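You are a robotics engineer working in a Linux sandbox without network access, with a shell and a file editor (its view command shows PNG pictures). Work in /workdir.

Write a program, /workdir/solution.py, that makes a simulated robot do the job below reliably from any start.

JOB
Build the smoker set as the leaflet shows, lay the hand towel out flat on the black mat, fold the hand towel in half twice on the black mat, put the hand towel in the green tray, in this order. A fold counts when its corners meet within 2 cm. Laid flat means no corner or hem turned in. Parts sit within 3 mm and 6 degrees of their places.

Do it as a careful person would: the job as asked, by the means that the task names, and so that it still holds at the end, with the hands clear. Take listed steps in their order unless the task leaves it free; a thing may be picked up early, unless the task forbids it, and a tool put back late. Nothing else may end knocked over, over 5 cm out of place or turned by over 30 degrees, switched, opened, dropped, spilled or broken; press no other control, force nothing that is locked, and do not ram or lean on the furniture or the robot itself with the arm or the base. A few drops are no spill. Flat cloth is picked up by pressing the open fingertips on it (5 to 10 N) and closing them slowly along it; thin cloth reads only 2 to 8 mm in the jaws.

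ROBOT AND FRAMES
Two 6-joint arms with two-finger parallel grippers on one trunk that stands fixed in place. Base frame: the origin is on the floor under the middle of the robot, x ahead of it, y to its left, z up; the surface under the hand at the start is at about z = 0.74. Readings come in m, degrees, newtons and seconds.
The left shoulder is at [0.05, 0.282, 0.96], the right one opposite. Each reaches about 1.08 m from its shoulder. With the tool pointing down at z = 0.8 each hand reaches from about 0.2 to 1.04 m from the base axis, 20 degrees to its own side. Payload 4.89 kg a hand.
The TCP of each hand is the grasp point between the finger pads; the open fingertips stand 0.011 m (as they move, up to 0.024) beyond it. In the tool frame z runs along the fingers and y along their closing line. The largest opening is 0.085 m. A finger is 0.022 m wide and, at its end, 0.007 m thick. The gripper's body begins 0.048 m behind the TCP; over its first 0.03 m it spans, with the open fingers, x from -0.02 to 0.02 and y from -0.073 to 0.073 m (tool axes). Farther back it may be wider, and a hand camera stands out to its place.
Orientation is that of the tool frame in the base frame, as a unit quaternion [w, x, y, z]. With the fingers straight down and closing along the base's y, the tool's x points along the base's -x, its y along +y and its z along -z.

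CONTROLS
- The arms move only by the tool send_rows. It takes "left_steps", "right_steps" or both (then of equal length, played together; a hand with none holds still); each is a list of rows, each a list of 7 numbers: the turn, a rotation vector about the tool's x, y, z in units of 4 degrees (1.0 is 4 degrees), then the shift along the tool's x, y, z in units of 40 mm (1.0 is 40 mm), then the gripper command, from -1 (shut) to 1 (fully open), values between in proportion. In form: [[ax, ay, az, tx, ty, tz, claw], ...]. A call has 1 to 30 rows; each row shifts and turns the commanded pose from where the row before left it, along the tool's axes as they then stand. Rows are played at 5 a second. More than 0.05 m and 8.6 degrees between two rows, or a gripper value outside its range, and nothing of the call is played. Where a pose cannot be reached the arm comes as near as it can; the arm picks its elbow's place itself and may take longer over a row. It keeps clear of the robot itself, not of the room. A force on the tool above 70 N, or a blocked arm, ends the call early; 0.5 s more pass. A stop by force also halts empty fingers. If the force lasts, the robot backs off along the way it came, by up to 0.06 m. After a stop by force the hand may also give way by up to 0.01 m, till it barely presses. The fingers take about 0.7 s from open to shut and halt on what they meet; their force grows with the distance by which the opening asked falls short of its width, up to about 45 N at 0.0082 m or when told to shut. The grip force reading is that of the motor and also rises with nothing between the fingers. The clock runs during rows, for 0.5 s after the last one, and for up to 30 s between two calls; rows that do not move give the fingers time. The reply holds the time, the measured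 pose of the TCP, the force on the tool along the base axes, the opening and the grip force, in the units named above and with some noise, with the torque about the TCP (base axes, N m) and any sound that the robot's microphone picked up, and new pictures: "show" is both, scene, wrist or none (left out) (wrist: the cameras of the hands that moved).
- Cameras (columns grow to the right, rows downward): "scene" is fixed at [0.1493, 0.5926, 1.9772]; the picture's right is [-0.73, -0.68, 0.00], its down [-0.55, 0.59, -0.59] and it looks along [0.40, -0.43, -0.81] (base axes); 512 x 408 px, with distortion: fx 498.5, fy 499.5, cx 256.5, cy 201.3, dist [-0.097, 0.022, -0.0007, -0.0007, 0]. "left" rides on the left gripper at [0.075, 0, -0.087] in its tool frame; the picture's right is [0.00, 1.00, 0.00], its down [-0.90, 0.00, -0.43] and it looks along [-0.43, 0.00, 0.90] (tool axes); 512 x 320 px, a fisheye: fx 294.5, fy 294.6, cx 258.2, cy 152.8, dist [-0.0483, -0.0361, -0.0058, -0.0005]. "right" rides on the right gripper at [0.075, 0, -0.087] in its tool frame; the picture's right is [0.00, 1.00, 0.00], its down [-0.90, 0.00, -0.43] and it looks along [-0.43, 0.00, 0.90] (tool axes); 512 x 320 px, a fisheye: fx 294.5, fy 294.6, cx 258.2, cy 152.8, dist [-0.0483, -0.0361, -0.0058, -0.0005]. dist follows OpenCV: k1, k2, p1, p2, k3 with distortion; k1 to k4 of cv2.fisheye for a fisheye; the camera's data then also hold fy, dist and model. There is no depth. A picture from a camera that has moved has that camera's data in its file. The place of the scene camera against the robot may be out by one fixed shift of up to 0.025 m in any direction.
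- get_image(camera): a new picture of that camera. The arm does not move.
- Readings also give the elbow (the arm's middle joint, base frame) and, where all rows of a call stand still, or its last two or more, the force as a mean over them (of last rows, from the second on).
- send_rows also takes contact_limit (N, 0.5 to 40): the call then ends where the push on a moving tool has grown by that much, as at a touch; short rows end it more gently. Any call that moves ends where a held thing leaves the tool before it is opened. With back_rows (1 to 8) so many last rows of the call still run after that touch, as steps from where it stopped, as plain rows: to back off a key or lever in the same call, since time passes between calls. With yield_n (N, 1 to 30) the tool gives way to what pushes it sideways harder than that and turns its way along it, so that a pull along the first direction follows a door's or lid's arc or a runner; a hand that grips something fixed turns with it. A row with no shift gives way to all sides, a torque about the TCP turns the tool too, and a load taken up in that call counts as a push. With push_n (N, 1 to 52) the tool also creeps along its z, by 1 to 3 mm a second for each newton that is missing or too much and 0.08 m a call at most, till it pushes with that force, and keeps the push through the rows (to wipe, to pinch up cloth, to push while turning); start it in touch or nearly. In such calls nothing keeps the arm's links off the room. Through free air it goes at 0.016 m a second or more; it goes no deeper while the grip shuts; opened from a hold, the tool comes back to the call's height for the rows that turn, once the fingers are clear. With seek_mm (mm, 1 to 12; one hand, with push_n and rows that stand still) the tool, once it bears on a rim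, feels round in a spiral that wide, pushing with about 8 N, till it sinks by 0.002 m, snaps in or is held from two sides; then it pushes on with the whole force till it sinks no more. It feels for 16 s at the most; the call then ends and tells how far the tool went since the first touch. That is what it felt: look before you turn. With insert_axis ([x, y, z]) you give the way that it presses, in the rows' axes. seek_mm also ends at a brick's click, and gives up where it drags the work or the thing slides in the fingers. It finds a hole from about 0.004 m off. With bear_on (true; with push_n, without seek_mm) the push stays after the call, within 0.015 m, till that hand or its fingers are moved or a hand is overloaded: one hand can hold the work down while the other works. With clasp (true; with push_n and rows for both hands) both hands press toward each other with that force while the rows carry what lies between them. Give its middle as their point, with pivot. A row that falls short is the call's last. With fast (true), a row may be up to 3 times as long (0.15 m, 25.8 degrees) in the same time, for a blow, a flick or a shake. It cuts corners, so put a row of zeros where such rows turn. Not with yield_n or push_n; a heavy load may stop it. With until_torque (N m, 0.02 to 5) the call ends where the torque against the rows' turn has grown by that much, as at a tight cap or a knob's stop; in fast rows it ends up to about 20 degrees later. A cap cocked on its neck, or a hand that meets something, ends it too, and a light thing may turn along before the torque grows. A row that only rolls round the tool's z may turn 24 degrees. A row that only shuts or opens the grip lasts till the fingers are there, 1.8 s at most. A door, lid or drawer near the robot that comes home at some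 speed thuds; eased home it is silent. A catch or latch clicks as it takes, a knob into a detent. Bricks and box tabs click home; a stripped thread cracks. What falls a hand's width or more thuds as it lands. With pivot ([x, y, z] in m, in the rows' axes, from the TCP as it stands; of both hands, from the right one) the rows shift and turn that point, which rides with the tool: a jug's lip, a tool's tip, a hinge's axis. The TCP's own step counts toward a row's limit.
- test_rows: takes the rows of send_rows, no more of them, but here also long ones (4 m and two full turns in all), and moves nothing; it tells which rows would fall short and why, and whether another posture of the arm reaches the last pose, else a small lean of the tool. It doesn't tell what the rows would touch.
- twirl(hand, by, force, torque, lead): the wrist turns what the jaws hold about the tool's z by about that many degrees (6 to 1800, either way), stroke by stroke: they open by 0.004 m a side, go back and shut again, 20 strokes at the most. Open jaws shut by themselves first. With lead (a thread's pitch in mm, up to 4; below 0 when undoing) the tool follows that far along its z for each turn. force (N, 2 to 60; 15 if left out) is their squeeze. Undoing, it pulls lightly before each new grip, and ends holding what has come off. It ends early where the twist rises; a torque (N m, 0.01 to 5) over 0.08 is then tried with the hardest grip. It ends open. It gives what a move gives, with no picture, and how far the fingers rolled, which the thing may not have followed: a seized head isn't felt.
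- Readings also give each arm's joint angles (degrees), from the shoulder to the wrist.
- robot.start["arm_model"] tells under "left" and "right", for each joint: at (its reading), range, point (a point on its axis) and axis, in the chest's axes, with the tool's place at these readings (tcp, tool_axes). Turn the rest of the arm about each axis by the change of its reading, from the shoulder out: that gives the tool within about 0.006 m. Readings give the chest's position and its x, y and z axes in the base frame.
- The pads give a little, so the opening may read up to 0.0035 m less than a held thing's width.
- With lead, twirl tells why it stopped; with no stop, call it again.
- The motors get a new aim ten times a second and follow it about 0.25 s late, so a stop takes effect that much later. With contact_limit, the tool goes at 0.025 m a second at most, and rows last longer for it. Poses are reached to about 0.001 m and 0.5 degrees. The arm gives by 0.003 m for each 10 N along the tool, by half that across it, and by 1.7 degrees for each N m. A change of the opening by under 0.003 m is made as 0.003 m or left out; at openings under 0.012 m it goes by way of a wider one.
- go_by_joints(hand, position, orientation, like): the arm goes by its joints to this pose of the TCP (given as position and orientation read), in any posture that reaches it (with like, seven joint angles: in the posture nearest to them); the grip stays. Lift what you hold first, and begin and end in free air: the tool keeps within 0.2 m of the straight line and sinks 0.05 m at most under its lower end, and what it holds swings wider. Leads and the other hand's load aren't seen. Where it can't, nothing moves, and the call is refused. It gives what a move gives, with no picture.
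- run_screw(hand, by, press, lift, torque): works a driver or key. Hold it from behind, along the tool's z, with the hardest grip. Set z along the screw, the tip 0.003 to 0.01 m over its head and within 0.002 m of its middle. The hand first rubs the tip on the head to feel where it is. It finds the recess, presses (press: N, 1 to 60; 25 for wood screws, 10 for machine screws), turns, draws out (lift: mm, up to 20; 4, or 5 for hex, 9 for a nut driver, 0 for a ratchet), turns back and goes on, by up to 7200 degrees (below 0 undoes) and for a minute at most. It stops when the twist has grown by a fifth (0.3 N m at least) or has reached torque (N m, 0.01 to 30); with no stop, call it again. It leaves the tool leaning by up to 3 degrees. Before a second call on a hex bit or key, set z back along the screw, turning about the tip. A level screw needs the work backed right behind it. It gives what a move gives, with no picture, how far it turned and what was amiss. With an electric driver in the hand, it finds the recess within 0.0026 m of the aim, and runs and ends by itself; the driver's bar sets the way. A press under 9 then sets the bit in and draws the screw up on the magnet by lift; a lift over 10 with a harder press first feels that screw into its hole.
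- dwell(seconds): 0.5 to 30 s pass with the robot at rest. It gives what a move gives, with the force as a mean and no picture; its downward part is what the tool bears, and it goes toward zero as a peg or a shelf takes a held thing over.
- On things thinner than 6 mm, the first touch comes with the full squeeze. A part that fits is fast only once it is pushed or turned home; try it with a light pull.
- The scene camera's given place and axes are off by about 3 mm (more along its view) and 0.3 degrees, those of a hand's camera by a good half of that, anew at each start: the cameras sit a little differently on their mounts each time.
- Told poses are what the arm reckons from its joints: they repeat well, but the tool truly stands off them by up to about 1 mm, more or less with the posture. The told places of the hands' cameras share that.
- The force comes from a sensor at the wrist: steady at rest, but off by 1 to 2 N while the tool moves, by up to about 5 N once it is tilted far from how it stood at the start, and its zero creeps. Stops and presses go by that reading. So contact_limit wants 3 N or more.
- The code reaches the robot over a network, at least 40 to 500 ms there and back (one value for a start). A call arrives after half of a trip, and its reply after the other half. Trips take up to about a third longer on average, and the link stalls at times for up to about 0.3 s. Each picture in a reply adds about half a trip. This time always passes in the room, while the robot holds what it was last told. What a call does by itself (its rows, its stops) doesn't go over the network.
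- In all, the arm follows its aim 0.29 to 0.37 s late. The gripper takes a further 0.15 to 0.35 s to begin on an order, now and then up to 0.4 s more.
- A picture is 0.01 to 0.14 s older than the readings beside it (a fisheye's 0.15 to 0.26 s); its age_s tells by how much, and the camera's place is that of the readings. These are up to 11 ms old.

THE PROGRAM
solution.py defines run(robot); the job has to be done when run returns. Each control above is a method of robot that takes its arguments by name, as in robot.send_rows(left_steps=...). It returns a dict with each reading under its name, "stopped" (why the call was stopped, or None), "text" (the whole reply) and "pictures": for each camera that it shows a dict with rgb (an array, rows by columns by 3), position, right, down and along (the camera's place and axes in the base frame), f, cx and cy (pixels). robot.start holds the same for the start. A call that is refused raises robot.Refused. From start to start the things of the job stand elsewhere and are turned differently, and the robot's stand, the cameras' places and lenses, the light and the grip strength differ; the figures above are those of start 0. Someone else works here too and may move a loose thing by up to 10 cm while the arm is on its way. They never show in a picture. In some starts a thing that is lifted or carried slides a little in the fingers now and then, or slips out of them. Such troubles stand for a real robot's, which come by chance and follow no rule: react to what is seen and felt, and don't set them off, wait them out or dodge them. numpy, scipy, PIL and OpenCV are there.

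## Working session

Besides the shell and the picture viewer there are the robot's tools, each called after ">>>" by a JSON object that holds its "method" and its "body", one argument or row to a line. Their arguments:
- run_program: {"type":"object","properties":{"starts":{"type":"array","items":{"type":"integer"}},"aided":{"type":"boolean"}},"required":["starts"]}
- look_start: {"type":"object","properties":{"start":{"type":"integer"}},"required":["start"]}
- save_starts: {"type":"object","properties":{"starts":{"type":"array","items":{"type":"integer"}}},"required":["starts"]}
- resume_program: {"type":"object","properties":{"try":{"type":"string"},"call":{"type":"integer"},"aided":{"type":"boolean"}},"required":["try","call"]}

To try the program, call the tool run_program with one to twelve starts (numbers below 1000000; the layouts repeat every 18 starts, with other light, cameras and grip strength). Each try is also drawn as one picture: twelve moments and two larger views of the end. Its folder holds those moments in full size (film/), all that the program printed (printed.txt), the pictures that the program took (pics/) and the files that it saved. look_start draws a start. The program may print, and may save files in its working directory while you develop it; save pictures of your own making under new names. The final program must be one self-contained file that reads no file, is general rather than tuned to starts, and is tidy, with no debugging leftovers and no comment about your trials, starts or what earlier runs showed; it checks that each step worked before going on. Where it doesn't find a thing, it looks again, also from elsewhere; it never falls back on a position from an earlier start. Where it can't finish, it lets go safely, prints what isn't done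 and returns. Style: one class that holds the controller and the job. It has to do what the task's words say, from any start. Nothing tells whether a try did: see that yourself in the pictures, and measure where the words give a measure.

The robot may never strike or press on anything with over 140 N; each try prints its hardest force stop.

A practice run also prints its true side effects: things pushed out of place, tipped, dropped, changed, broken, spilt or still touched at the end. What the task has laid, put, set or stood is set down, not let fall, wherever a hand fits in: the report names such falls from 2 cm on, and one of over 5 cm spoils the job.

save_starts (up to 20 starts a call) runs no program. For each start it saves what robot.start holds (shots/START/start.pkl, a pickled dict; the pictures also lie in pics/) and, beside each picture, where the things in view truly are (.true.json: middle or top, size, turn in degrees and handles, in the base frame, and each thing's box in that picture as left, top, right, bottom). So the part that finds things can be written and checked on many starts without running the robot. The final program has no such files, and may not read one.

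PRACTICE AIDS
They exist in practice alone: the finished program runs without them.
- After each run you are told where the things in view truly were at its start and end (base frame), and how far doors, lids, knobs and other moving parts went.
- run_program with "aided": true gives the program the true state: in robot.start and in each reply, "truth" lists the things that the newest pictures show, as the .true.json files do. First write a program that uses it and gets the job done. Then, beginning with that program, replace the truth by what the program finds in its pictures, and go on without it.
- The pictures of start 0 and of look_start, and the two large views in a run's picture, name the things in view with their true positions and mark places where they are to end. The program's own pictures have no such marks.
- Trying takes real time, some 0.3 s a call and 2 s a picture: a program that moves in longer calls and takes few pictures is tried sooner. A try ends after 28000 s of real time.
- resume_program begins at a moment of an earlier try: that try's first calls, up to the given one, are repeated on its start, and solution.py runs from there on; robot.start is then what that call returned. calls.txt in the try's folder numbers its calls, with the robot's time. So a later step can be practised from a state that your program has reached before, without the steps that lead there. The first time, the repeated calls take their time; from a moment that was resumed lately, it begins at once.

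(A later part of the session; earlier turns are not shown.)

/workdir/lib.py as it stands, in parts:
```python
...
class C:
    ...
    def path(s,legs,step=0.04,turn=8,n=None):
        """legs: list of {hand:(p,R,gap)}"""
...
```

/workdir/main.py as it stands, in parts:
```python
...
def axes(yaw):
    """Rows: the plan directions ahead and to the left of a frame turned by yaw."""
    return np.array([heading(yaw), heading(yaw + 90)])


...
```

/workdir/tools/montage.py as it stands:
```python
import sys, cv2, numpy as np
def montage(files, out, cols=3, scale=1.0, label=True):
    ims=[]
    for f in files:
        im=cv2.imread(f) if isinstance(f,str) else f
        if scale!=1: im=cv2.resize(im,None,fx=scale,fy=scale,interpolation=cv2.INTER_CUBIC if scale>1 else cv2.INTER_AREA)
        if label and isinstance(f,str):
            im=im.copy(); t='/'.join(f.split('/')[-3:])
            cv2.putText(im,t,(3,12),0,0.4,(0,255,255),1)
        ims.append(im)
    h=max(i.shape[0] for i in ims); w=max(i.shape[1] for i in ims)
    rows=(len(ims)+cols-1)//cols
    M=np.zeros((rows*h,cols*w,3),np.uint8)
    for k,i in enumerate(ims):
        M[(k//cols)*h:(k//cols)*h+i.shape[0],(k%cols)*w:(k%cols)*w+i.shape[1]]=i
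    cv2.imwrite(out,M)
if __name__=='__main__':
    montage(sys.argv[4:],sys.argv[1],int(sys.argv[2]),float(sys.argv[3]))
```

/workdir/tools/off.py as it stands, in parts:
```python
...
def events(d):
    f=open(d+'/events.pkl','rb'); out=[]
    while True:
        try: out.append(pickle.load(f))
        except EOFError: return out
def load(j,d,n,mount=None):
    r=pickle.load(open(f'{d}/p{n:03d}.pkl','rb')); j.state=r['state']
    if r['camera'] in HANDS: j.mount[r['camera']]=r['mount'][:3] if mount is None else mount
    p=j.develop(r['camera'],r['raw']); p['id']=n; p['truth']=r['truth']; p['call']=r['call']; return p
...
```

```bash
cd /workdir; sed -n 291,520p src/40_towel*; cat src/90*; cat dev.py; cat solution.py
```

```text
            yaw = self.mat_yaw + swing * (1 - part)
            legs.append({hand: self.cloth_pose(hand, centre + SIDE[hand] * width / 2 * heading(yaw + 90), height,
                                               downward(yaw - 90 * SIDE[hand])) for hand in HANDS})
        return legs + [self.held_edge(0.03, 0.32, width)]

    def pair_poses(self, left, right, normal):
        """Pinch poses for two tips of the towel from which both hands can lift it; or None."""
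        poses = {}
        for hand, tip, other in (("left", left, right), ("right", right, left)):
            across = normal if normal @ tip["inward"] > 0.5 else tip["inward"]
            outward = unit(tip["at"] - other["at"])
            hem = tip["at"] + 0.018 * (tip["inward"] - across * (across @ tip["inward"]))
            poses[hand] = self.pinch_pose(hand, hem, across, LAY_BITE, outward)
            if poses[hand] is None or poses[hand][1][:2, 0] @ outward < 0:
                return None
        shut = {hand: pose[3] for hand, pose in poses.items()}
        tips = {hand: position + tip_length(0) * frame[:, 2] for hand, (position, frame) in shut.items()}
        room = min(self.arms_apart(poses), self.room_along(self.waypoints([shut, *self.lifting(tips)], 0.04, shut)))
        return poses if room > 0.038 else None

    def choose_pair(self, towel, noise, misses):
        """Pinch poses for the two points of the towel most likely to be the ends of one hem; or None."""
        choices = []
        for first, second in itertools.combinations(self.towel_tips(towel["outline"]), 2):
            line = first["at"] - second["at"]
            length = np.linalg.norm(line)
            normal = unit(line[::-1] * [-1, 1])
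            sides = (towel["body"] - first["at"]) @ normal
            beyond = min((sides > 0.01).mean(), (sides < -0.01).mean())
            missed = sum(np.linalg.norm(tip["at"] - point) < 0.03 for point in misses for tip in (first, second))
            worth = (first["corner"] + second["corner"] + 0.8 * np.exp(-0.5 * ((length - TOWEL + 0.01) / 0.035) ** 2)
                     - 3 * beyond - 10 * max(length - 0.29, 0) - 0.4 * missed + self.random.normal(0, noise))
            worth += 0.2 * abs(unit(line) @ heading(self.mat_yaw + 90))
            if line @ heading(self.mat_yaw + 90) < 0:
                first, second = second, first
            if 0.16 < length < 0.31:
                choices.append((worth, first, second, normal * np.sign(sides.mean())))
        ranked = sorted(choices, key=lambda choice: -choice[0])
        return next(filter(None, (self.pair_poses(*choice[1:]) for choice in ranked)), None)

    def held_edge(self, ahead, height, width, lean=0.0):
        """Poses of both hands holding an edge of the towel across the mat."""
        middle = max(0, width - 0.27) / 3
        return self.cloth_poses({hand: (self.on_mat(ahead, middle + SIDE[hand] * width / 2), height, self.mat_yaw - 90 * SIDE[hand])
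                                 for hand in HANDS}, lean, self.mat_yaw)

    def hang_and_lay(self, poses, misses):
        """Lifts the towel by two points, pulls the edge between them taut and lays it out from the far side."""
        holding = self.pinch(poses)
        tips = {hand: self.fingertips(hand)[:2] for hand in HANDS}
        misses += [tips[hand] for hand in HANDS if hand not in holding]
        if len(holding) < 2 or not self.move(*self.lifting(tips), step=0.035) or not all(map(self.holds_cloth, HANDS)):
            return self.set_cloth_down(HANDS)
        self.move(self.held_edge(0.03, 0.32, 0.32), step=0.005, contact_limit=3)
        width = np.linalg.norm((self.fingertips("left") - self.fingertips("right"))[:2]) - 0.006
        self.note("WIDTH", width * 1000)
        if self.holds_cloth("left") and (width > 0.3 or not self.holds_cloth("right")):
            self.move({"right": (None, None, OPEN)}, {"rows": 5})
            self.rest("right")
            return self.trail_towel()
        free, end = TOWEL - LAY_BITE[0], LAY_BITE[0] - 0.144
        path = ((0.165, free - 0.012, 10), (0.125, free - 0.025, 12), (0.07, free - 0.07, 18), (-0.01, 0.1, 26),
                (end + 0.025, 0.028, 35), (end, 0.011, 35))
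        legs = [{**self.held_edge(ahead, height, width, lean), "step": 0.018} for ahead, height, lean in path]
        if self.move(self.held_edge(0.17, free + 0.03, width, 10), {"rows": 3}, *legs, step=0.025):
            self.let_go(HANDS, -heading(self.mat_yaw), 0.025)
        else:
            self.set_cloth_down(HANDS)

    def spread_towel(self, centre):
        """Works on the towel until it lies flat and square on the mat. Returns the rectangle that fits it."""
        best, stuck, near_misses, trails, misses, last = 0.0, 0, 0, 0, [], None
        for _ in range(36):
            towel = self.look_at_towel(centre)
            shape = self.towel_rectangle(towel)
            if self.lies_flat(shape) and self.on_the_mat(towel, -0.002) and abs(shape["yaw"] - self.mat_yaw) < 15:
                if self.lies_flat(shape, 0.0015 * near_misses):
                    return shape
                near_misses += 1
            if last is not None and np.linalg.norm(towel["centre"] - last) > 0.03:
                misses.clear()
            stuck = 0 if towel["area"] > best + 0.003 else stuck + 1
            best, last, centre = max(best, towel["area"]), towel["centre"], self.mat
            spread, off = towel["area"] / TOWEL ** 2, np.linalg.norm(towel["centre"] - self.mat)
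            poses = None
            self.vary("lay")
            if off < 0.17 and (spread > 0.8 or spread > 0.36 and stuck % 3 < 2):
                poses = self.choose_pair(towel, (0.1 if spread < 0.85 else 0.03) * min(stuck, 4), misses)
            if poses is not None:
                self.hang_and_lay(poses, misses)
            elif off > 0.17 and self.beside(towel["centre"], "tray") > 0.03:
                centre = self.drag_towel(towel, misses)
            else:
                side, inset = heading(self.mat_yaw + 135 + 90 * trails), 0.022 * (spread < 0.5 and not misses)
                trails += 1
                if self.take_a_corner(towel, side / 2, "left", misses, inset) is None:
                    centre = towel["centre"]
                else:
                    self.trail_towel()
        raise RuntimeError("the towel would not lie flat on the mat")

    # ------------------------------------------------------------------ folding

    def fold_over(self, shape, direction, hands, thickness, landing):
        """Takes the edge that lies against a direction and lays it on the opposite one, shifted by landing."""
        length, width = np.abs(axes(bearing(direction)) @ axes(shape["yaw"]).T) @ shape["size"]
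        outward = {hand: heading(shape["yaw"] + 90 * SIDE[hand]) for hand in hands}
        lanes = {hand: shape["centre"] + outward[hand] * (width / 2 - 0.02) * (len(hands) - 1) for hand in hands}
        poses = {hand: self.pinch_pose(hand, lanes[hand] - direction * length / 2, direction, (*FOLD_BITE, self.v["dip"]),
                                       outward[hand] if len(hands) == 2 else heading(180)) for hand in hands}
        if None in poses.values():
            return
        span = length / 2 - FOLD_BITE[0]
        legs = []
        for angle in range(20, 181, 20):
            along, height = -span * np.cos(np.radians(angle)), 0.65 * span * np.sin(np.radians(angle))
            spots = {}
            for hand in hands:
                yaw = self.yaw_of(poses[hand][1])
                spots[hand] = (lanes[hand] + along * direction + landing * angle / 180, height + thickness + 0.007,
                               yaw + wrap(bearing(direction) - 90 - yaw, 180) * angle / 180)
            legs.append(self.cloth_poses(spots, 35 * max(0, angle - 60) / 120, bearing(-direction)))
        if (len(self.pinch(poses, thickness + 0.004)) == len(hands) and self.move(*legs, step=0.02)
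                and all(map(self.holds_cloth, hands))):
            self.let_go(hands, direction, 0.03)
        else:
            self.set_cloth_down(hands)

    def fold_once(self, shape, way, hands, thickness, landing):
        """Folds the towel in half toward a way in its own frame. Returns its rectangle if it is seen folded so."""
        half = shape["size"] * np.where(way, 0.5, 1)
        for _ in range(3):
            own = axes(shape["yaw"])
            self.fold_over(shape, way @ own, hands, thickness, landing @ own)
            towel = self.look_at_towel(shape["centre"] + 0.06 * way @ own, thickness + 0.006)
            before, shape = shape, self.towel_rectangle(towel)
            if not self.on_the_mat(towel, 0.008) or shape["misfit"] > 0.02:
                return None
            if np.abs(shape["size"] - half).max() < 0.014:
                return shape
            if np.abs(shape["size"] - before["size"]).max() > 0.005 or shape["misfit"] > before["misfit"] + 0.003:
                return None
        return None

    def fold_towel(self, shape, limit):
        """Folds the flat towel twice. Returns its rectangle if the corners are seen to meet within a limit."""
        under = [self.look_at_corner(shape, side, 0.006) for side in (1, -1)]
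        self.vary("fold1")
        shape = self.fold_once(shape, np.array([-1, 0]), HANDS, 0.004, np.array([-0.004, self.v["skew"]]))
        if shape is None:
            return None
        over = [self.look_at_corner(shape, side, 0.01) for side in (1, -1)]
        if any(points is None for points in under + over):
            return None
        own, middle = axes(shape["yaw"]), shape["centre"]
        first, fourth, second, third = ((points[0] - middle) @ own.T for points in under + over)
        first, fourth = first + [0.0015, 0.0], fourth + [0.003, -0.0017]
        self.note("ENDS", (second - first) * 1000, (third - fourth) * 1000)
        if max(np.linalg.norm(second - first), np.linalg.norm(third - fourth)) > limit - 0.005:
            return None
        back = np.clip(0.003 + first[0] - (third[0] + 2 * fourth[0]) / 3, -0.01, 0.01)
        far = np.clip(0.003 + first[1] + third[1], -0.005, 0.015)
        self.vary("fold2")
        self.v["landing"] = back, far
        shape = self.fold_once(shape, np.array([0, 1]), ["left"], 0.008, np.array([back, far]))
        pile = shape and self.look_at_corner(shape, 1, 0.018)
        if pile is None:
            return None
        top, *tips = (pile - middle) @ own.T
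        corners = np.array([first, second - [0.0013, 0.0019], top, *tips])
        apart = np.linalg.norm(corners[:, None] - corners, axis=-1).max()
        self.note("PILE", (corners[1:] - first) * 1000, apart * 1000)
        return shape if apart < limit and tips[1][1] > top[1] + 0.003 else None

    # ------------------------------------------------------------------ putting the towel in the tray

    @staticmethod
    def open_corner(shape):
        """Where the four corners of the twice folded towel lie, and the way from there to its middle."""
        return shape["centre"] + (shape["size"] / 2 * [-1, 1]) @ axes(shape["yaw"]), heading(shape["yaw"] - 45)

    def locate_tray(self):
        """Makes sure of the tray's place, searching for it if need be."""
        spots = [self.on_mat(*spot) for spot in ((0.15, 0.33), (-0.02, 0.36), (0.15, 0.5), (0.1, 0.15))]
        for spot in [self.places["tray"]] * ("tray" in self.places) + spots:
            pictures = [self.look({"left": self.view_pose("left", at(spot, self.table), 0.4, self.mat_yaw + swing)})[0]
                        for swing in (-45, 0)]
            tray = self.find_tray(pictures)
            if tray is not None:
                self.places["tray"] = tray
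                return
        raise RuntimeError("the green tray was not found")

    def lift_by_corners(self, shape):
        """Grips the four corners of the folded towel, with the fingers on the mat to either side, and lifts it."""
        corner, inward = self.open_corner(shape)
        frame = downward(bearing(inward))
        position = at(corner + self.v["reach"] * inward, self.table + MAT_THICKNESS + tip_length(OPEN))
        if min(self.hand_clearance(position, frame, OPEN) - 0.004, self.reaches("left", position, frame) - 0.5) < 0:
            return False
        shut = position + (tip_length(0) - tip_length(OPEN)) * UP, frame
        lifts = [{"left": self.cloth_pose("left", corner + along * inward, height, frame)}
                 for along, height in ((0.04, 0.06), (0.08, 0.13), (0.13, 0.21))]
        return self.pinch({"left": (position, frame, OPEN, shut)}, 0.003) and self.move(*lifts, step=0.015)

    def trailing(self, place, floor):
        """Legs that trail the towel, hanging by its corners, down along the diagonal of a square place."""
        way, end = heading(self.mat_yaw + wrap(place[3] - self.mat_yaw, 90) - 45), self.v["reach"] - 0.093
        path = ((0.06, 0.21), (0.06, 0.15), (0.025, 0.115), (-0.02, 0.07), (end + 0.015, max(0.03, self.v["drop"] + 0.008)), (end, self.v["drop"]))
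        return [{"left": self.cloth_pose("left", place[:2] + way * along, height + floor, downward(bearing(way)))}
                for along, height in path]

    def put_in_tray(self, shape):
        """Carries the folded towel to the tray and lays it in. False if it could not be lifted."""
        if not self.lift_by_corners(shape):
            self.set_cloth_down(["left"])
            return False
        self.move(self.trailing(self.places["tray"], TRAY_FLOOR)[0], {"rows": 2}, step=0.02)
        tray = self.find_tray([self.snap("left")])
        self.note("HOVER", [] if tray is None else (tray - self.places["tray"]) * [1000, 1000, 0, 1])
        if tray is not None and np.linalg.norm(tray[:2] - self.places["tray"][:2]) > 0.015:
            self.places["tray"] = tray
        *legs, last = self.trailing(self.places["tray"], TRAY_FLOOR)
        if self.move(*legs, step=0.01):
            self.move(last, step=0.005, contact_limit=6)
        self.let_go(["left"], np.zeros(2), 0.06)
        return True

def run(robot):
    Job(robot).run()
"""logging wrapper used during development only"""
import copy, time, pickle, traceback, numpy as np
from main import *
def log(*a):
    open('log.txt','a').write(' '.join(str(x) for x in a)+'\n')
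def r3(v,k=3): return np.round(np.asarray(v,float),k).tolist()
class Spy:
    def __init__(s,robot):
        s.r=robot; s.start=robot.start; s.Refused=robot.Refused; s.truth={}; s.n=0; s.t=0; s.note(robot.start)
    def note(s,r):
        for t in r.get('truth') or []: s.truth[t['name']]=t
    def __getattr__(s,name):
        def call(**k):
            t0=time.time(); r=getattr(s.r,name)(**k); s.n+=1; s.note(r)
            if name=='get_image':
                p=r['pictures'][k['camera']]; log(' #%d'%s.n,'pic',k['camera']); return r
            if 'time' in r:
                s.t=r['time']
                hs=[h for h in HANDS if h+'_steps' in k] or HANDS
                extra={a:b for a,b in r.items() if not a.startswith(('left_','right_','chest','left joints','right joints')) and a not in('text','pictures','truth','time','stopped')}
                log(' #%d'%s.n,'t',r['time'],name if name!='send_rows' else len(k[hs[0]+'_steps']),{a:b for a,b in k.items() if 'steps' not in a} or '',*[f"{h[0]} {r[h+'_position']} F{r[h+'_wrist_force']} g{r[h+'_finger_gap']}" for h in hs],(r['stopped'] or '')[:90],str(extra or '')[:260] if not r['stopped'] else r.get('heard',''),'rt%.0f'%(time.time()-t0))
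            return r
        return call
class Dev(Job):
    def __init__(s,robot):
        super().__init__(Spy(robot)); s.npic=0; s.aided='truth' in robot.start; s.stage=None; s.v={}; s.rng=np.random.default_rng(int(np.asarray(robot.start['pictures']['scene']['rgb']).sum()))
    def develop(s,camera,raw):
        p=super().develop(camera,raw); s.npic+=1; p['id']=s.npic
        keep={k:raw[k] for k in raw}; st={k:v for k,v in s.state.items() if k not in('pictures','text','arm_model','truth')}
        pickle.dump(dict(camera=camera,raw=keep,state=st,truth=dict(s.robot.truth),mount=s.mount.get(camera),places=copy.deepcopy(s.places),call=s.robot.n),open('p%03d.pkl'%s.npic,'wb'))
        return p
    def keep(s,tag,**k):
        env={a:copy.deepcopy(getattr(s,a)) for a in('mat','mat_yaw','table','table_near','table_left','places','stands','wood_tint')}
        pickle.dump(dict(tag=tag,env=env,truth=dict(s.robot.truth),call=s.robot.n,t=s.robot.t,stage=s.stage,v=dict(s.v),**k),open('events.pkl','ab'))
    def towel_truth(s):
        t=s.robot.truth.get('hand towel'); return t and (t['own_corners'],t['lies_open'],t['top_z'])
    def find_towel(s,pictures,height=0.006):
        t=super().find_towel(pictures,height); s.keep('towel',pics=[p['id'] for p in pictures],towel=t,height=height)
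        if t is None: log('TOWEL none'); return t
        sh=s.towel_rectangle(t)
        log('TOWEL pics',[p['id'] for p in pictures],'area %.2f'%(t['area']/TOWEL**2),t['whole'],{k:r3(v,4) for k,v in sh.items()},'TRUE',s.towel_truth()); return t
    def corner_points(s,picture,corner,own,height):
        s.crease=-1; r=super().corner_points(picture,corner,own,height)
        s.keep('corner',pic=picture['id'],corner=corner,own=own,height=height,found=r,crease=s.crease); return r
    def spread_towel(s,centre):
        shape=super().spread_towel(centre); log('FLAT'); s.stage='flat'
        if s.aided:
            c=(np.array(s.robot.truth['hand towel']['own_corners'])[:,:2]-shape['centre'])@axes(shape['yaw']).T
            s.order=[int(np.argmax(c@d)) for d in((-1,1),(1,1),(1,-1),(-1,-1))]; s.keep('order',order=s.order)
        return shape
    def pinch(s,poses,*a,**k):
        r=super().pinch(poses,*a,**k); log('PINCH',list(poses),'->',r,[s.opening(h) for h in poses])
        s.peek('pinched',list(poses),poses=poses); return r
    def peek(s,tag,hands,**k):
        if s.aided and s.stage in ('tray','move','fold1','fold2'):
            p=s.snap(hands[0]); s.keep(tag,pic=p['id'],tips={h:s.fingertips(h) for h in hands},gaps={h:s.opening(h) for h in hands},**k)
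    def let_go(s,hands,*a,**k):
        s.peek('release',list(hands)); return super().let_go(hands,*a,**k)
    def vary(s,stage):
        s.stage=stage; s.v={k:v[s.rng.integers(len(v))] for k,v in s.variants[stage].items()}
        if 'both' in s.v: s.v['bite'],s.v['short']=s.v.pop('both')
        log('STEP',stage,s.v)
    def drag_towel(s,*a): log('STEP drag'); s.stage='drag'; return super().drag_towel(*a)
    def trail_towel(s,*a): log('STEP trail'); s.stage='trail'; return super().trail_towel(*a)
    def move(s,*legs,**k):
        way=s.waypoints(legs,k.get('step',0.04)); n=s.robot.n; r=super().move(*legs,**k)
        if n==s.robot.n: log('REFUSED',[f.name for f in traceback.extract_stack()][-4:-1],r3(s.room_along(way)),r3(s.arms_apart({})))
        if r and 'push_n' not in k:
            for h,w in way.items():
                e=np.linalg.norm(w[-1][0]-s.pose(h)[0])
                if e>0.006: log('SHORT',h,r3(w[-1][0]),r3(e))
        return r
    def note(s,*a):
        log(*[x if isinstance(x,str) else r3(x,2) for x in a])
    def true(s,name):
        t=s.robot.truth.get(FULL[name]); return t and (t['centre'][:2],t['foot_top_z'][0],t['yaw'],t['tilt'])
    def measure(s,name,pictures,*a):
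        before=s.places[name].copy(); r=super().measure(name,pictures,*a)
        v=s.outline_score(pictures,s.visible_edges(name,pictures),s.places[name][None])[0]
        log('MEASURE',name,'pic',[p['id'] for p in pictures],r,r3(s.places[name],4),'moved',r3((s.places[name]-before)[:3]*1000,1),'%.2f'%v,'TRUE',s.true(name)); return r
    def read_tin(s):
        super().read_tin(); log('TIN',s.npic,s.places['tin'][3],'TRUE',s.true('tin'))
    def calibrate(s):
        r=super().calibrate(); log('CAL',r,r3(s.mount['right']*1000,2),r3(s.places['board'],4)); return r
    def find_things(s,pictures,names):
        super().find_things(pictures,names); log('FOUND',[p['id'] for p in pictures],{n:r3(s.places[n]) if n in s.places else None for n in names})
    def plan_grip(s,name):
        r=super().plan_grip(name); log('PLAN',name,[(round(s.yaw_of(f)),r3(f[2,0],2)) for f in r]); return r
FULL={'coaster':'copper coaster','glass':'small whisky glass','stone':'grey chilling stone','top':'oak smoker top','basket':'steel chip basket','lid':'walnut smoker lid','tin':'red oak chip tin','dish':'blue almond dish','board':'slate serving board'}
import sys; sys.path.insert(0,'/workdir')
from dev import *
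def layers(j): return np.array(j.robot.truth['hand towel']['own_corners'])[j.order]
def spread2(c): return np.linalg.norm(c[:,None,:2]-c[None,:,:2],axis=-1).max()
def pat(j,shape):
    corner,inward=j.open_corner(shape); frame=downward(bearing(inward)); spot=corner+0.033*inward
    above=j.cloth_pose('left',spot,0.06,frame)+(0.02,)
    j.approach({'left':above},0.13); j.move({'left':j.cloth_pose('left',spot,0.035,frame)},step=0.01)
    j.move({'left':j.cloth_pose('left',spot,0.002,frame)},step=0.005,contact_limit=6)
    j.move({'left':above},{'rows':3},step=0.01); j.peek('patted',['left'])
def after(j,centre):
    shape=j.towel_rectangle(j.look_at_towel(centre,0.016))
    if spread2(layers(j))>0.04: return None
    j.look_at_corner(shape,1,0.018)
    if j.rng.random()<0.5: pat(j,shape)
    return shape
def run(robot):
    t0=time.time()
    j=Dev(robot); T=dict(reach=[0.021,0.026],drop=[0.006,0.022],squeeze=[0,0,0.015])
    j.variants={'lay':{},'fold1':dict(skew=[0.0,0.003],dip=[(0,0),(3,9)]),'fold2':dict(dip=[(5,5),(5,15)]),'move':T,'tray':T}
    try:
        j.survey(); j.keep('survey')
        j.build_smoker(); log('BUILT',j.robot.t)
    except Exception:
        log(traceback.format_exc()); print(traceback.format_exc()[-200:])
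    centre=j.on_mat(-0.07,0.3)
    try:
        while time.time()<t0+70*60:
            j.v={}; shape=j.spread_towel(centre); centre=j.mat
            shape=j.fold_towel(shape,0.035)
            if shape is None or spread2(layers(j))>0.035: log('FAILED'); continue
            j.vary('move'); spot=np.array([*j.on_mat(-0.03,0.03),0,j.mat_yaw])
            if j.lift_by_corners(shape):
                a,*b=j.trailing(spot,0); j.move({**a,'step':0.02},{'rows':4},*b,step=0.01); j.let_go(['left'],np.zeros(2),0.06)
            else: j.set_cloth_down(['left'])
            shape=after(j,spot[:2])
            if shape is None: continue
            j.vary('tray'); j.locate_tray()
            if j.put_in_tray(shape):
                centre=j.places['tray'][:2]; after(j,centre)
            j.stage=None
    except Exception:
        log(traceback.format_exc()); print(traceback.format_exc()[-200:])
```

```bash
cd /workdir; ls runs | tail -14; ls runs/013_start66 | grep -v '^p[0-9]' ; cat tools/raw.py; grep -n "REFUSED\|SHORT" runs/013_start66/log.txt | head -20; grep -c . runs/013_start66/log.txt; grep -n "TOWEL" runs/013_start71/log.txt | cut -c1-110 | head -50
```

```text
012_start50
012_start52
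013_start54
013_start56
013_start58
013_start59
013_start61
013_start62
013_start64
013_start66
013_start68
013_start69
013_start70
013_start71
calls.txt
events.pkl
film
film.png
log.txt
pics
printed.txt
solution.py
import sys
sys.path.insert(0,'/workdir/tools')
from off import *
# raw.py out cols scale run:pic,pic ...
out,cols,sc=sys.argv[1],int(sys.argv[2]),float(sys.argv[3]); ims=[]
for a in sys.argv[4:]:
    d,ns=a.split(':')
    for n in ns.split(','):
        r=pickle.load(open(f'/workdir/runs/{d}/p{int(n):03d}.pkl','rb')); im=cv2.resize(np.asarray(r['raw']['rgb'])[...,::-1].copy(),None,fx=sc,fy=sc,interpolation=cv2.INTER_CUBIC)
        cv2.putText(im,f'{d.split("start")[-1]}:{n}',(4,16),0,0.55,(0,255,255),2); ims.append(im)
h=max(i.shape[0] for i in ims); w=max(i.shape[1] for i in ims)
S=np.zeros((h*(-(-len(ims)//cols)),w*cols,3),np.uint8)
for k,i in enumerate(ims): S[k//cols*h:k//cols*h+i.shape[0],k%cols*w:k%cols*w+i.shape[1]]=i
cv2.imwrite(out,S)
918
287:TOWEL pics [75, 76] area 0.35 True {'centre': [0.6805, 0.3289], 'yaw': 23.1019, 'size': [0.1443, 0.1857], 
301:TOWEL pics [77, 78] area 0.78 True {'centre': [0.7792, 0.072], 'yaw': -29.5033, 'size': [0.2616, 0.2523], 
317:TOWEL pics [79, 80] area 0.99 True {'centre': [0.7541, 0.0429], 'yaw': -0.2157, 'size': [0.2766, 0.2728], 
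341:TOWEL pics [87, 88] area 0.49 True {'centre': [0.6849, 0.044], 'yaw': -0.7648, 'size': [0.1344, 0.2758], '
365:TOWEL pics [95, 96] area 0.26 True {'centre': [0.6861, 0.1126], 'yaw': -1.6969, 'size': [0.1382, 0.1402], 
387:TOWEL pics [101, 102] area 0.30 False {'centre': [0.5282, 0.3575], 'yaw': -2.1173, 'size': [0.0768, 0.3183
391:TOWEL pics [103, 104] area 0.23 False {'centre': [0.7231, 0.0607], 'yaw': -2.3906, 'size': [0.13, 0.1417],
395:TOWEL pics [105, 106] area 0.31 False {'centre': [0.5275, 0.3523], 'yaw': -2.3173, 'size': [0.0756, 0.322]
399:TOWEL pics [107, 108] area 0.24 False {'centre': [0.7231, 0.0612], 'yaw': -2.4651, 'size': [0.1294, 0.1424
403:TOWEL pics [109, 110] area 0.31 False {'centre': [0.528, 0.3537], 'yaw': -2.132, 'size': [0.0759, 0.3228],
407:TOWEL pics [111, 112] area 0.23 False {'centre': [0.7229, 0.0608], 'yaw': -2.7294, 'size': [0.1299, 0.1422
436:TOWEL pics [120, 121] area 0.26 True {'centre': [0.9688, 0.3378], 'yaw': -2.8059, 'size': [0.1407, 0.1388]
450:TOWEL pics [125, 126] area 0.26 True {'centre': [0.972, 0.3379], 'yaw': -2.9237, 'size': [0.1447, 0.1363],
464:TOWEL pics [127, 128] area 0.44 True {'centre': [0.7112, 0.0243], 'yaw': -27.4158, 'size': [0.1285, 0.2653
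480:TOWEL pics [129, 130] area 0.50 True {'centre': [0.6989, 0.0416], 'yaw': -0.1479, 'size': [0.1523, 0.2656]
496:TOWEL pics [131, 132] area 0.56 True {'centre': [0.7087, 0.035], 'yaw': -0.1872, 'size': [0.1823, 0.2546],
512:TOWEL pics [133, 134] area 0.99 True {'centre': [0.756, 0.0442], 'yaw': 0.0909, 'size': [0.2753, 0.273], '
528:TOWEL pics [135, 136] area 1.00 True {'centre': [0.7595, 0.0464], 'yaw': 2.8318, 'size': [0.276, 0.274], '
552:TOWEL pics [143, 144] area 0.49 True {'centre': [0.6893, 0.0429], 'yaw': 1.9391, 'size': [0.1349, 0.275], 
576:TOWEL pics [151, 152] area 0.25 True {'centre': [0.6868, 0.1129], 'yaw': 1.8146, 'size': [0.1344, 0.1395],
598:TOWEL pics [157, 158] area 0.29 False {'centre': [0.5273, 0.3589], 'yaw': -2.7836, 'size': [0.0747, 0.3165
602:TOWEL pics [159, 160] area 0.20 False {'centre': [0.7229, 0.0768], 'yaw': -4.6146, 'size': [0.1147, 0.1358
606:TOWEL pics [161, 162] area 0.29 False {'centre': [0.5291, 0.3617], 'yaw': -2.3866, 'size': [0.0774, 0.3107
610:TOWEL pics [163, 164] area 0.20 False {'centre': [0.7238, 0.0768], 'yaw': -4.2122, 'size': [0.1174, 0.1351
614:TOWEL pics [165, 166] area 0.30 False {'centre': [0.5287, 0.3612], 'yaw': -2.1357, 'size': [0.0758, 0.3117
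618:TOWEL pics [167, 168] area 0.20 False {'centre': [0.7235, 0.0774], 'yaw': -4.5517, 'size': [0.1173, 0.1354
647:TOWEL pics [176, 177] area 0.25 True {'centre': [0.9758, 0.3374], 'yaw': -6.2933, 'size': [0.1377, 0.1386]
661:TOWEL pics [181, 182] area 0.25 True {'centre': [0.9784, 0.339], 'yaw': -5.6633, 'size': [0.1408, 0.1376],
675:TOWEL pics [183, 184] area 0.74 True {'centre': [0.7625, 0.0537], 'yaw': -3.4926, 'size': [0.2651, 0.2348]
691:TOWEL pics [185, 186] area 0.99 True {'centre': [0.7598, 0.0328], 'yaw': -2.9019, 'size': [0.2769, 0.2711]
707:TOWEL pics [187, 188] area 1.00 True {'centre': [0.7518, 0.0434], 'yaw': -0.0469, 'size': [0.2767, 0.275],
731:TOWEL pics [195, 196] area 0.49 True {'centre': [0.682, 0.0436], 'yaw': -0.4802, 'size': [0.1347, 0.2739],
755:TOWEL pics [203, 204] area 0.25 True {'centre': [0.6825, 0.1139], 'yaw': -0.3498, 'size': [0.1344, 0.1389]
777:TOWEL pics [209, 210] area 0.30 False {'centre': [0.5284, 0.3599], 'yaw': -1.5319, 'size': [0.0766, 0.3139
781:TOWEL pics [211, 212] area 0.22 False {'centre': [0.7231, 0.0649], 'yaw': -3.4775, 'size': [0.1252, 0.1411
785:TOWEL pics [213, 214] area 0.30 False {'centre': [0.5265, 0.355], 'yaw': -3.1286, 'size': [0.0738, 0.3199]
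789:TOWEL pics [215, 216] area 0.23 False {'centre': [0.7237, 0.0648], 'yaw': -3.1233, 'size': [0.1267, 0.1407
793:TOWEL pics [217, 218] area 0.31 False {'centre': [0.5282, 0.3578], 'yaw': -1.9193, 'size': [0.0775, 0.3186
797:TOWEL pics [219, 220] area 0.23 False {'centre': [0.7232, 0.0652], 'yaw': -3.5405, 'size': [0.1256, 0.1416
831:TOWEL pics [229, 230] area 0.24 True {'centre': [0.9804, 0.3428], 'yaw': -0.7578, 'size': [0.1323, 0.1352]
845:TOWEL pics [234, 235] area 0.24 True {'centre': [0.9832, 0.3438], 'yaw': 0.1948, 'size': [0.1371, 0.1337],
859:TOWEL pics [236, 237] area 0.45 True {'centre': [0.7053, 0.0161], 'yaw': -30.0477, 'size': [0.1299, 0.2649
875:TOWEL pics [238, 239] area 0.63 True {'centre': [0.7099, 0.0467], 'yaw': 0.5077, 'size': [0.1732, 0.2758],
891:TOWEL pics [240, 241] area 0.61 True {'centre': [0.7092, 0.0436], 'yaw': 0.0248, 'size': [0.1689, 0.2752],
907:TOWEL pics [242, 243] area 0.60 True {'centre': [0.7111, 0.0444], 'yaw': 0.5804, 'size': [0.1652, 0.2754],
922:TOWEL pics [244, 245] area 0.51 True {'centre': [0.734, 0.0248], 'yaw': -16.021, 'size': [0.152, 0.2738], 
938:TOWEL pics [246, 247] area 1.01 True {'centre': [0.7522, 0.041], 'yaw': -0.6985, 'size': [0.2773, 0.2751],
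962:TOWEL pics [254, 255] area 0.50 True {'centre': [0.6803, 0.0426], 'yaw': -1.7708, 'size': [0.1364, 0.2754]
986:TOWEL pics [262, 263] area 0.25 True {'centre': [0.6826, 0.1111], 'yaw': -1.3533, 'size': [0.1348, 0.1406]
1008:TOWEL pics [268, 269] area 0.30 False {'centre': [0.5282, 0.3574], 'yaw': -1.9407, 'size': [0.0761, 0.319
```

```bash
cd /workdir; python3 - <<'E'
import pickle,glob,numpy as np
last=None
for f in sorted(glob.glob('runs/013_start66/p*.pkl')):
    d=pickle.load(open(f,'rb')); t=[v for k,v in d['truth'].items() if 'leaf' in k or 'card' in k]
    s=[(x['name'],x['centre'],x['yaw']) for x in t]
    if s!=last: print(f[-8:],d['call'],s); last=s
E
cat runs/013_start66/printed.txt | head -20
```

```text
p001.pkl 0 [('leaflet', [0.924, -0.03, 0.873], -90.0)]
p008.pkl 8 [('leaflet', [0.894, -0.76, 0.873], -90.0)]
p010.pkl 11 [('leaflet', [0.924, -0.03, 0.873], -90.0)]
p015.pkl 22 [('leaflet', [0.894, -0.76, 0.873], -90.0)]
p018.pkl 30 [('leaflet', [0.924, -0.03, 0.873], -90.0)]
p019.pkl 36 [('leaflet', [0.894, -0.76, 0.873], -90.0)]
p020.pkl 38 [('leaflet', [0.924, -0.03, 0.873], -90.0)]
p025.pkl 54 [('leaflet', [0.894, -0.76, 0.873], -90.0)]
p026.pkl 56 [('leaflet', [0.924, -0.03, 0.873], -90.0)]
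p030.pkl 66 [('leaflet', [0.894, -0.76, 0.873], -90.0)]
p032.pkl 74 [('leaflet', [0.924, -0.03, 0.873], -90.0)]
p036.pkl 85 [('leaflet', [0.894, -0.76, 0.873], -90.0)]
p038.pkl 93 [('leaflet', [0.924, -0.03, 0.873], -90.0)]
p042.pkl 104 [('leaflet', [0.894, -0.76, 0.873], -90.0)]
p044.pkl 112 [('leaflet', [0.924, -0.03, 0.873], -90.0)]
p048.pkl 123 [('leaflet', [0.894, -0.76, 0.873], -90.0)]
p050.pkl 131 [('leaflet', [0.924, -0.03, 0.873], -90.0)]
p052.pkl 135 [('leaflet', [0.894, -0.76, 0.873], -90.0)]
p058.pkl 154 [('leaflet', [0.924, -0.03, 0.873], -90.0)]
p059.pkl 156 [('leaflet', [0.894, -0.76, 0.873], -90.0)]
p063.pkl 166 [('leaflet', [0.924, -0.03, 0.873], -90.0)]
p065.pkl 176 [('leaflet', [0.92, -0.023, 0.873], -90.0)]
p078.pkl 227 [('leaflet', [1.119, 0.02, 0.873], 90.0)]
p079.pkl 229 [('leaflet', [0.92, -0.023, 0.873], -90.0)]
p101.pkl 288 [('leaflet', [1.119, 0.02, 0.873], 90.0)]
p102.pkl 291 [('leaflet', [0.92, -0.023, 0.873], -90.0)]
p126.pkl 389 [('leaflet', [1.119, 0.02, 0.873], 90.0)]
p127.pkl 391 [('leaflet', [0.92, -0.023, 0.873], -90.0)]
p150.pkl 455 [('leaflet', [1.119, 0.02, 0.873], 90.0)]
p151.pkl 458 [('leaflet', [0.92, -0.023, 0.873], -90.0)]
p167.pkl 512 [('leaflet', [1.119, 0.02, 0.873], 90.0)]
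p168.pkl 514 [('leaflet', [0.92, -0.023, 0.873], -90.0)]
p190.pkl 573 [('leaflet', [1.119, 0.02, 0.873], 90.0)]
p191.pkl 576 [('leaflet', [0.92, -0.023, 0.873], -90.0)]
p210.pkl 649 [('leaflet', [1.119, 0.02, 0.873], 90.0)]
p211.pkl 651 [('leaflet', [0.92, -0.023, 0.873], -90.0)]
p233.pkl 710 [('leaflet', [1.119, 0.02, 0.873], 90.0)]
p234.pkl 713 [('leaflet', [0.92, -0.023, 0.873], -90.0)]
```

```bash
cd /workdir; awk '/^ #16[4-9] |^ #17[0-7] /{p=1} /^ #178 /{p=0} p' runs/013_start66/log.txt | cut -c1-260; python3 tools/raw.py /tmp/a.png 3 0.8 013_start66:63,64,65 013_start71:101,102,103 013_start54:66,67,68 013_start69:54,55,56
```

```text
 #164 t 399.2 8  r [0.7534, -0.5008, 0.7775] F[0.9, -1.3, 2.8] g0.049   rt4
 #165 t 406.1 30  r [0.9602, -0.3241, 0.9488] F[-0.5, 0.5, -1.1] g0.049   rt10
 #166 pic right
MEASURE board pic [63] True [0.883, -0.3526, 0.74, 20.625] moved [-1.0, 0.1, 0.0] 0.52 TRUE ([0.884, -0.352], 0.74, -159.0, 0)
 #167 t 412.9 30 {'contact_limit': 4} r [0.9597, -0.3238, 0.8015] F[0.5, 0.9, -0.4] g0.049   rt9
 #168 t 413.9 2 {'contact_limit': 4} r [0.9599, -0.324, 0.7971] F[-0.1, 0.2, 0.1] g0.049   rt2
 #169 t 416.2 9 {'contact_limit': 4} r [0.9594, -0.3239, 0.7855] F[0.4, -0.2, 1.5] g0.049 stopped in row 8 (right hand): the force on the tool changed by as much as was asked; the   rt3
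DEPTH dish [0.0, 0.0] 0.0 7.0 [0.4, -0.2, 1.5] [0.01, 0.05, 0.01]
 #170 t 418.8 7  r [0.9594, -0.3239, 0.7854] F[-0.2, 0.3, 0.3] g0.0616   rt2
 #171 t 420.3 4  r [0.9597, -0.3239, 0.8093] F[0.1, 0.1, -0.2] g0.0616   rt1
 #172 t 422.4 7  r [0.9426, -0.3308, 0.8805] F[0.5, 0.5, 0.7] g0.0851   rt2
 #173 pic right
 #174 t 429.3 30  r [0.9718, -0.3033, 0.9108] F[-0.6, 0.1, -0.5] g0.0851   rt7
 #175 t 430.8 4  r [0.9712, -0.3029, 0.853] F[-0.7, 0.1, 0.7] g0.0851   rt1
 #176 pic right
MEASURE board pic [64, 65] True [0.8836, -0.3524, 0.74, 20.5875] moved [-0.4, 0.4, 0.0] 0.31 TRUE ([0.884, -0.352], 0.74, -159.0, 0)
MEASURE dish pic [64, 65] True [0.9611, -0.3234, 0.748, -159.075] moved [1.3, 0.4, 0.0] 0.64 TRUE ([0.961, -0.323], 0.748, 113.0, 0)
SITS dish [1.56, 0.45, 0.0] 0.34
BUILT 430.8
 #177 t 436.5 24  l [0.5843, 0.4647, 1.0756] F[-0.4, 0.1, -0.3] g0.0851 r [0.5819, 0.2245, 1.0736] F[-0.4, 0.2, 0.3] g0.0851   rt6
```

View /tmp/a.png

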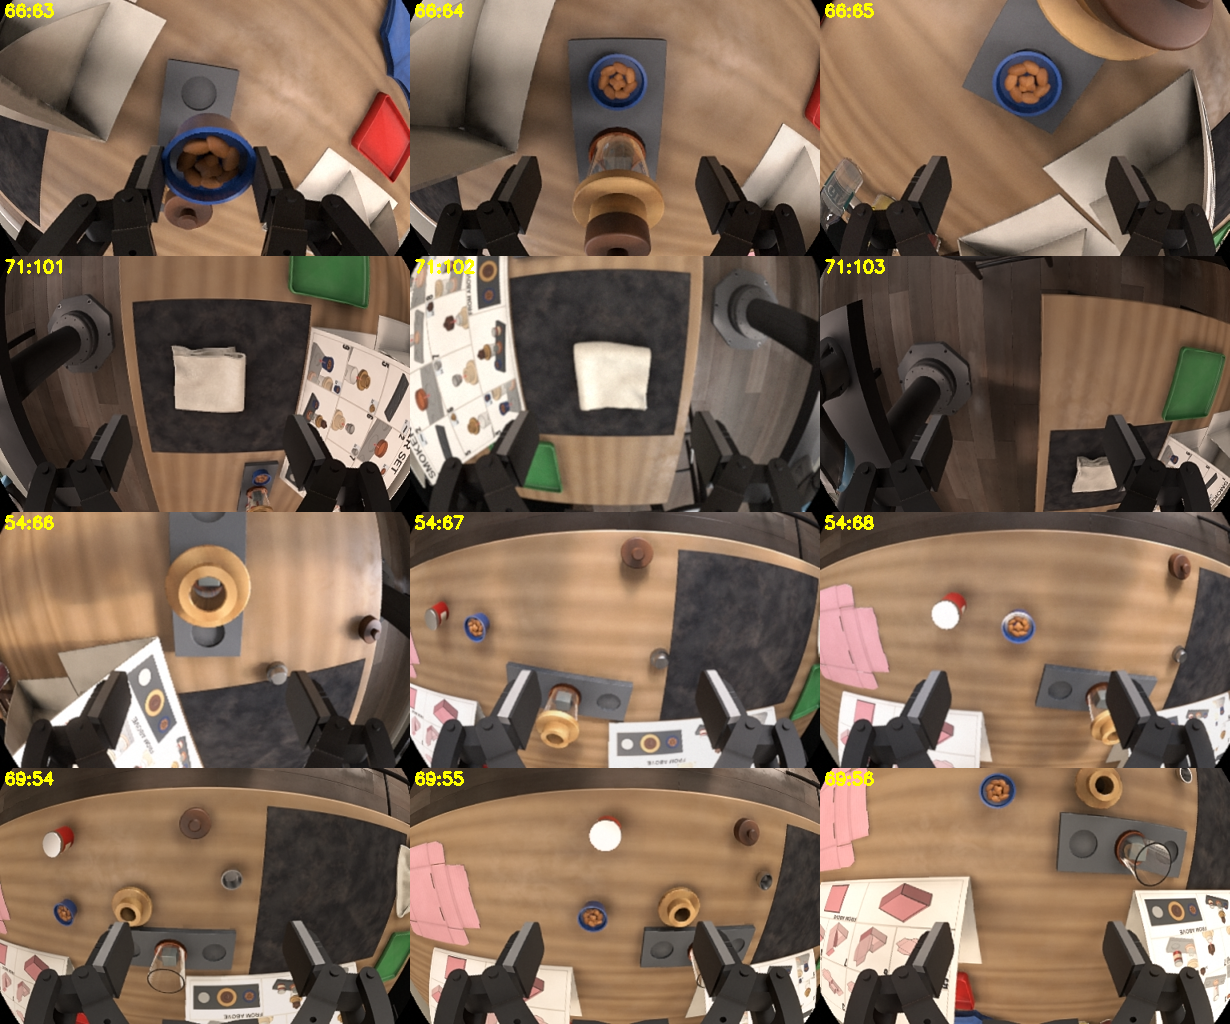

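```bash
cd /workdir; cat tools/off.py | head -60; python3 - <<'E'
import pickle,glob,numpy as np,sys
sys.path.insert(0,'/workdir')
from main import *
for d in sorted(glob.glob('runs/01[123]_start*')):
    try:
        f=open(d+'/events.pkl','rb'); e=pickle.load(f)
    except Exception as x: continue
    env=e['env']; strips,feet=env['stands']
    ls={}
    for p in sorted(glob.glob(d+'/p0[01]*.pkl')):
        t=pickle.load(open(p,'rb'))['truth'].get('leaflet')
        if t: ls[tuple(t['centre'])]=t
    out=[]
    for c,t in ls.items():
        loc=(np.array(c[:2])-env['mat'])@axes(env['mat_yaw']).T
        k=np.argmin(abs(strips-loc[1])); a=b=k
        if feet[k]>5: out.append('MISS %.2f'%loc[1]); continue
        while a>0 and feet[a-1]<5:a-=1
        while b<len(feet)-1 and feet[b+1]<5:b+=1
        out.append('y%.2f lo %.0f hi %.0f foot %.0f size %s'%(loc[1],(strips[a]-loc[1])*1000,(strips[b]-loc[1])*1000,(feet[k]-loc[0])*1000,t.get('size')))
    print(d[5:],' | '.join(out))
E
```

```text
import sys,json,pickle,glob,types
sys.path.insert(0,'/workdir'); sys.path.insert(0,'/workdir/tools')
import numpy as np, cv2
from montage import montage
import main; from main import *
def truth(s):
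    return {t['name']:t for c in('scene','left','right') for t in json.load(open(f'/workdir/shots/{s%18}/pics/000_{c}.true.json'))['things']}
def job(s):
    r=types.SimpleNamespace(start=pickle.load(open(f'/workdir/shots/{s%18}/start.pkl','rb')))
    return Job(r)
def pic(j,png,gap=0.085):
    """develop a saved picture; the tool pose is reckoned back from the camera's"""
    p=json.load(open(png[:-4]+'.json')); p['rgb']=cv2.imread(png)[...,::-1].copy(); cam=png.split('_')[-1][:-4]
    if cam!='scene':
        C=np.array([p['right'],p['down'],p['along']]).T; T=np.array([[0,1,0],[-0.9031,0,-0.4295],[-0.4295,0,0.9031]]).T
        R=Rotation.from_matrix(C@T.T); x,y,z,w=R.as_quat()
        j.state=dict(j.state); j.state[cam+'_orientation']=[w,x,y,z]; j.state[cam+'_position']=np.array(p['position'])-R.as_matrix()@CAMERA_AT; j.state[cam+'_finger_gap']=gap
    return j.develop(cam,p)
def bgr(c): return np.clip(c,0,255).astype(np.uint8)[...,::-1].copy()
def events(d):
    f=open(d+'/events.pkl','rb'); out=[]
    while True:
        try: out.append(pickle.load(f))
        except EOFError: return out
def load(j,d,n,mount=None):
    r=pickle.load(open(f'{d}/p{n:03d}.pkl','rb')); j.state=r['state']
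    if r['camera'] in HANDS: j.mount[r['camera']]=r['mount'][:3] if mount is None else mount
    p=j.develop(r['camera'],r['raw']); p['id']=n; p['truth']=r['truth']; p['call']=r['call']; return p
def setenv(j,ev):
    for k,v in ev['env'].items(): setattr(j,k,v)
FULL={'coaster':'copper coaster','glass':'small whisky glass','stone':'grey chilling stone','top':'oak smoker top','basket':'steel chip basket','lid':'walnut smoker lid','tin':'red oak chip tin','dish':'blue almond dish','board':'slate serving board'}
011_start18 y-0.80 lo -197 hi 211 foot -99 size [0.42, 0.193, 0.265] | y-0.07 lo -223 hi 265 foot -98 size [0.42, 0.193, 0.265]
011_start19 y-0.07 lo -216 hi 260 foot -96 size [0.42, 0.193, 0.265] | y-0.80 lo -198 hi 210 foot -94 size [0.42, 0.193, 0.265]
011_start22 y-0.80 lo -198 hi 214 foot -96 size [0.42, 0.193, 0.265] | y-0.07 lo -220 hi 264 foot -95 size [0.42, 0.193, 0.265] | y-0.02 lo -271 hi 213 foot -289 size [0.42, 0.193, 0.265]
011_start23 y-0.07 lo -216 hi 260 foot -92 size [0.42, 0.193, 0.265] | y-0.80 lo -198 hi 214 foot -96 size [0.42, 0.193, 0.265]
011_start25 y-0.08 lo -214 hi 262 foot -94 size [0.42, 0.193, 0.265] | y-0.81 lo -193 hi 215 foot -94 size [0.42, 0.193, 0.265]
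011_start26 y-0.07 lo -215 hi 261 foot -96 size [0.42, 0.193, 0.265] | y-0.80 lo -197 hi 211 foot -98 size [0.42, 0.193, 0.265] | y-0.02 lo -265 hi 211 foot -291 size [0.42, 0.193, 0.265]
011_start27 y-0.81 lo -194 hi 214 foot -96 size [0.42, 0.193, 0.265] | y-0.08 lo -212 hi 264 foot -98 size [0.42, 0.193, 0.265]
011_start30 y-0.81 lo -195 hi 217 foot -93 size [0.42, 0.193, 0.265] | y-0.08 lo -217 hi 267 foot -100 size [0.42, 0.193, 0.265]
011_start31 y-0.08 lo -217 hi 263 foot -96 size [0.42, 0.193, 0.265] | y-0.81 lo -195 hi 210 foot -94 size [0.42, 0.193, 0.265]
011_start32 y-0.80 lo -196 hi 212 foot -89 size [0.42, 0.193, 0.265] | y-0.07 lo -226 hi 262 foot -95 size [0.42, 0.193, 0.265]
011_start34 y-0.80 lo -197 hi 211 foot -93 size [0.42, 0.193, 0.265] | y-0.07 lo -215 hi 265 foot -95 size [0.42, 0.193, 0.265]
011_start35 y-0.80 lo -196 hi 212 foot -96 size [0.42, 0.193, 0.265] | y-0.07 lo -222 hi 266 foot -95 size [0.42, 0.193, 0.265]
012_start36 y-0.80 lo -195 hi 217 foot -97 size [0.42, 0.193, 0.265] | y-0.07 lo -221 hi 259 foot -99 size [0.42, 0.193, 0.265]
012_start37 y-0.07 lo -223 hi 261 foot -98 size [0.42, 0.193, 0.265] | y-0.80 lo -197 hi 211 foot -100 size [0.42, 0.193, 0.265]
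012_start38 y-0.80 lo -197 hi 215 foot -95 size [0.42, 0.193, 0.265] | y-0.07 lo -219 hi 257 foot -97 size [0.42, 0.193, 0.265]
012_start39 y-0.07 lo -213 hi 259 foot -97 size [0.42, 0.193, 0.265] | y-0.80 lo -196 hi 212 foot -93 size [0.42, 0.193, 0.265]
012_start40 y-0.80 lo -196 hi 212 foot -95 size [0.42, 0.193, 0.265] | y-0.07 lo -218 hi 266 foot -97 size [0.42, 0.193, 0.265] | y-0.02 lo -269 hi 215 foot -292 size [0.42, 0.193, 0.265]
012_start42 y-0.08 lo -229 hi 263 foot -95 size [0.42, 0.193, 0.265] | y-0.81 lo -195 hi 209 foot -96 size [0.42, 0.193, 0.265]
012_start44 y-0.08 lo -213 hi 259 foot -93 size [0.42, 0.193, 0.265] | y-0.81 lo -194 hi 213 foot -95 size [0.42, 0.193, 0.265] | y-0.03 lo -263 hi 209 foot -288 size [0.42, 0.193, 0.265]
012_start45 y-0.07 lo -215 hi 261 foot -96 size [0.42, 0.193, 0.265] | y-0.80 lo -197 hi 211 foot -98 size [0.42, 0.193, 0.265]
012_start47 y-0.80 lo -196 hi 212 foot -99 size [0.42, 0.193, 0.265] | y-0.07 lo -218 hi 262 foot -97 size [0.42, 0.193, 0.265]
012_start49 y-0.07 lo -218 hi 266 foot -94 size [0.42, 0.193, 0.265] | y-0.80 lo -196 hi 212 foot -99 size [0.42, 0.193, 0.265]
012_start50 y-0.81 lo -193 hi 211 foot -94 size [0.42, 0.193, 0.265] | y-0.08 lo -223 hi 261 foot -95 size [0.42, 0.193, 0.265]
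012_start52 y-0.80 lo -197 hi 211 foot -95 size [0.42, 0.193, 0.265] | y-0.07 lo -215 hi 261 foot -93 size [0.42, 0.193, 0.265]
013_start54 y-0.80 lo -196 hi 212 foot -94 size [0.42, 0.193, 0.265] | y-0.07 lo -222 hi 262 foot -96 size [0.42, 0.193, 0.265]
013_start56 y-0.80 lo -200 hi 208 foot -96 size [0.42, 0.193, 0.265] | y-0.07 lo -226 hi 262 foot -95 size [0.42, 0.193, 0.265]
013_start58 y-0.80 lo -196 hi 212 foot -87 size [0.42, 0.193, 0.265] | y-0.07 lo -222 hi 262 foot -93 size [0.42, 0.193, 0.265] | y-0.03 lo -271 hi 213 foot -288 size [0.42, 0.193, 0.265]
013_start59 y-0.07 lo -219 hi 261 foot -93 size [0.42, 0.193, 0.265] | y-0.81 lo -194 hi 210 foot -97 size [0.42, 0.193, 0.265]
013_start61 y-0.07 lo -219 hi 261 foot -98 size [0.42, 0.193, 0.265] | y-0.80 lo -197 hi 211 foot -98 size [0.42, 0.193, 0.265]
013_start62 y-0.07 lo -223 hi 261 foot -96 size [0.42, 0.193, 0.265] | y-0.80 lo -197 hi 211 foot -94 size [0.42, 0.193, 0.265] | y-0.02 lo -273 hi 211 foot -291 size [0.42, 0.193, 0.265]
013_start64 y-0.07 lo -215 hi 261 foot -92 size [0.42, 0.193, 0.265] | y-0.80 lo -197 hi 211 foot -98 size [0.42, 0.193, 0.265] | y-0.02 lo -266 hi 210 foot -291 size [0.42, 0.193, 0.265]
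013_start66 y-0.07 lo -214 hi 262 foot -94 size [0.42, 0.193, 0.265] | y-0.80 lo -196 hi 212 foot -95 size [0.42, 0.193, 0.265]
013_start68 y-0.81 lo -194 hi 209 foot -99 size [0.42, 0.193, 0.265] | y-0.08 lo -229 hi 264 foot -101 size [0.42, 0.193, 0.265]
013_start69 y-0.10 lo -219 hi 293 foot -95 size [0.42, 0.193, 0.265] | y-0.80 lo -197 hi 215 foot -95 size [0.42, 0.193, 0.265]
013_start70 y-0.80 lo -196 hi 212 foot -97 size [0.42, 0.193, 0.265] | y-0.07 lo -226 hi 266 foot -92 size [0.42, 0.193, 0.265]
013_start71 y-0.80 lo -199 hi 213 foot -95 size [0.42, 0.193, 0.265] | y-0.07 lo -225 hi 259 foot -98 size [0.42, 0.193, 0.265]
```

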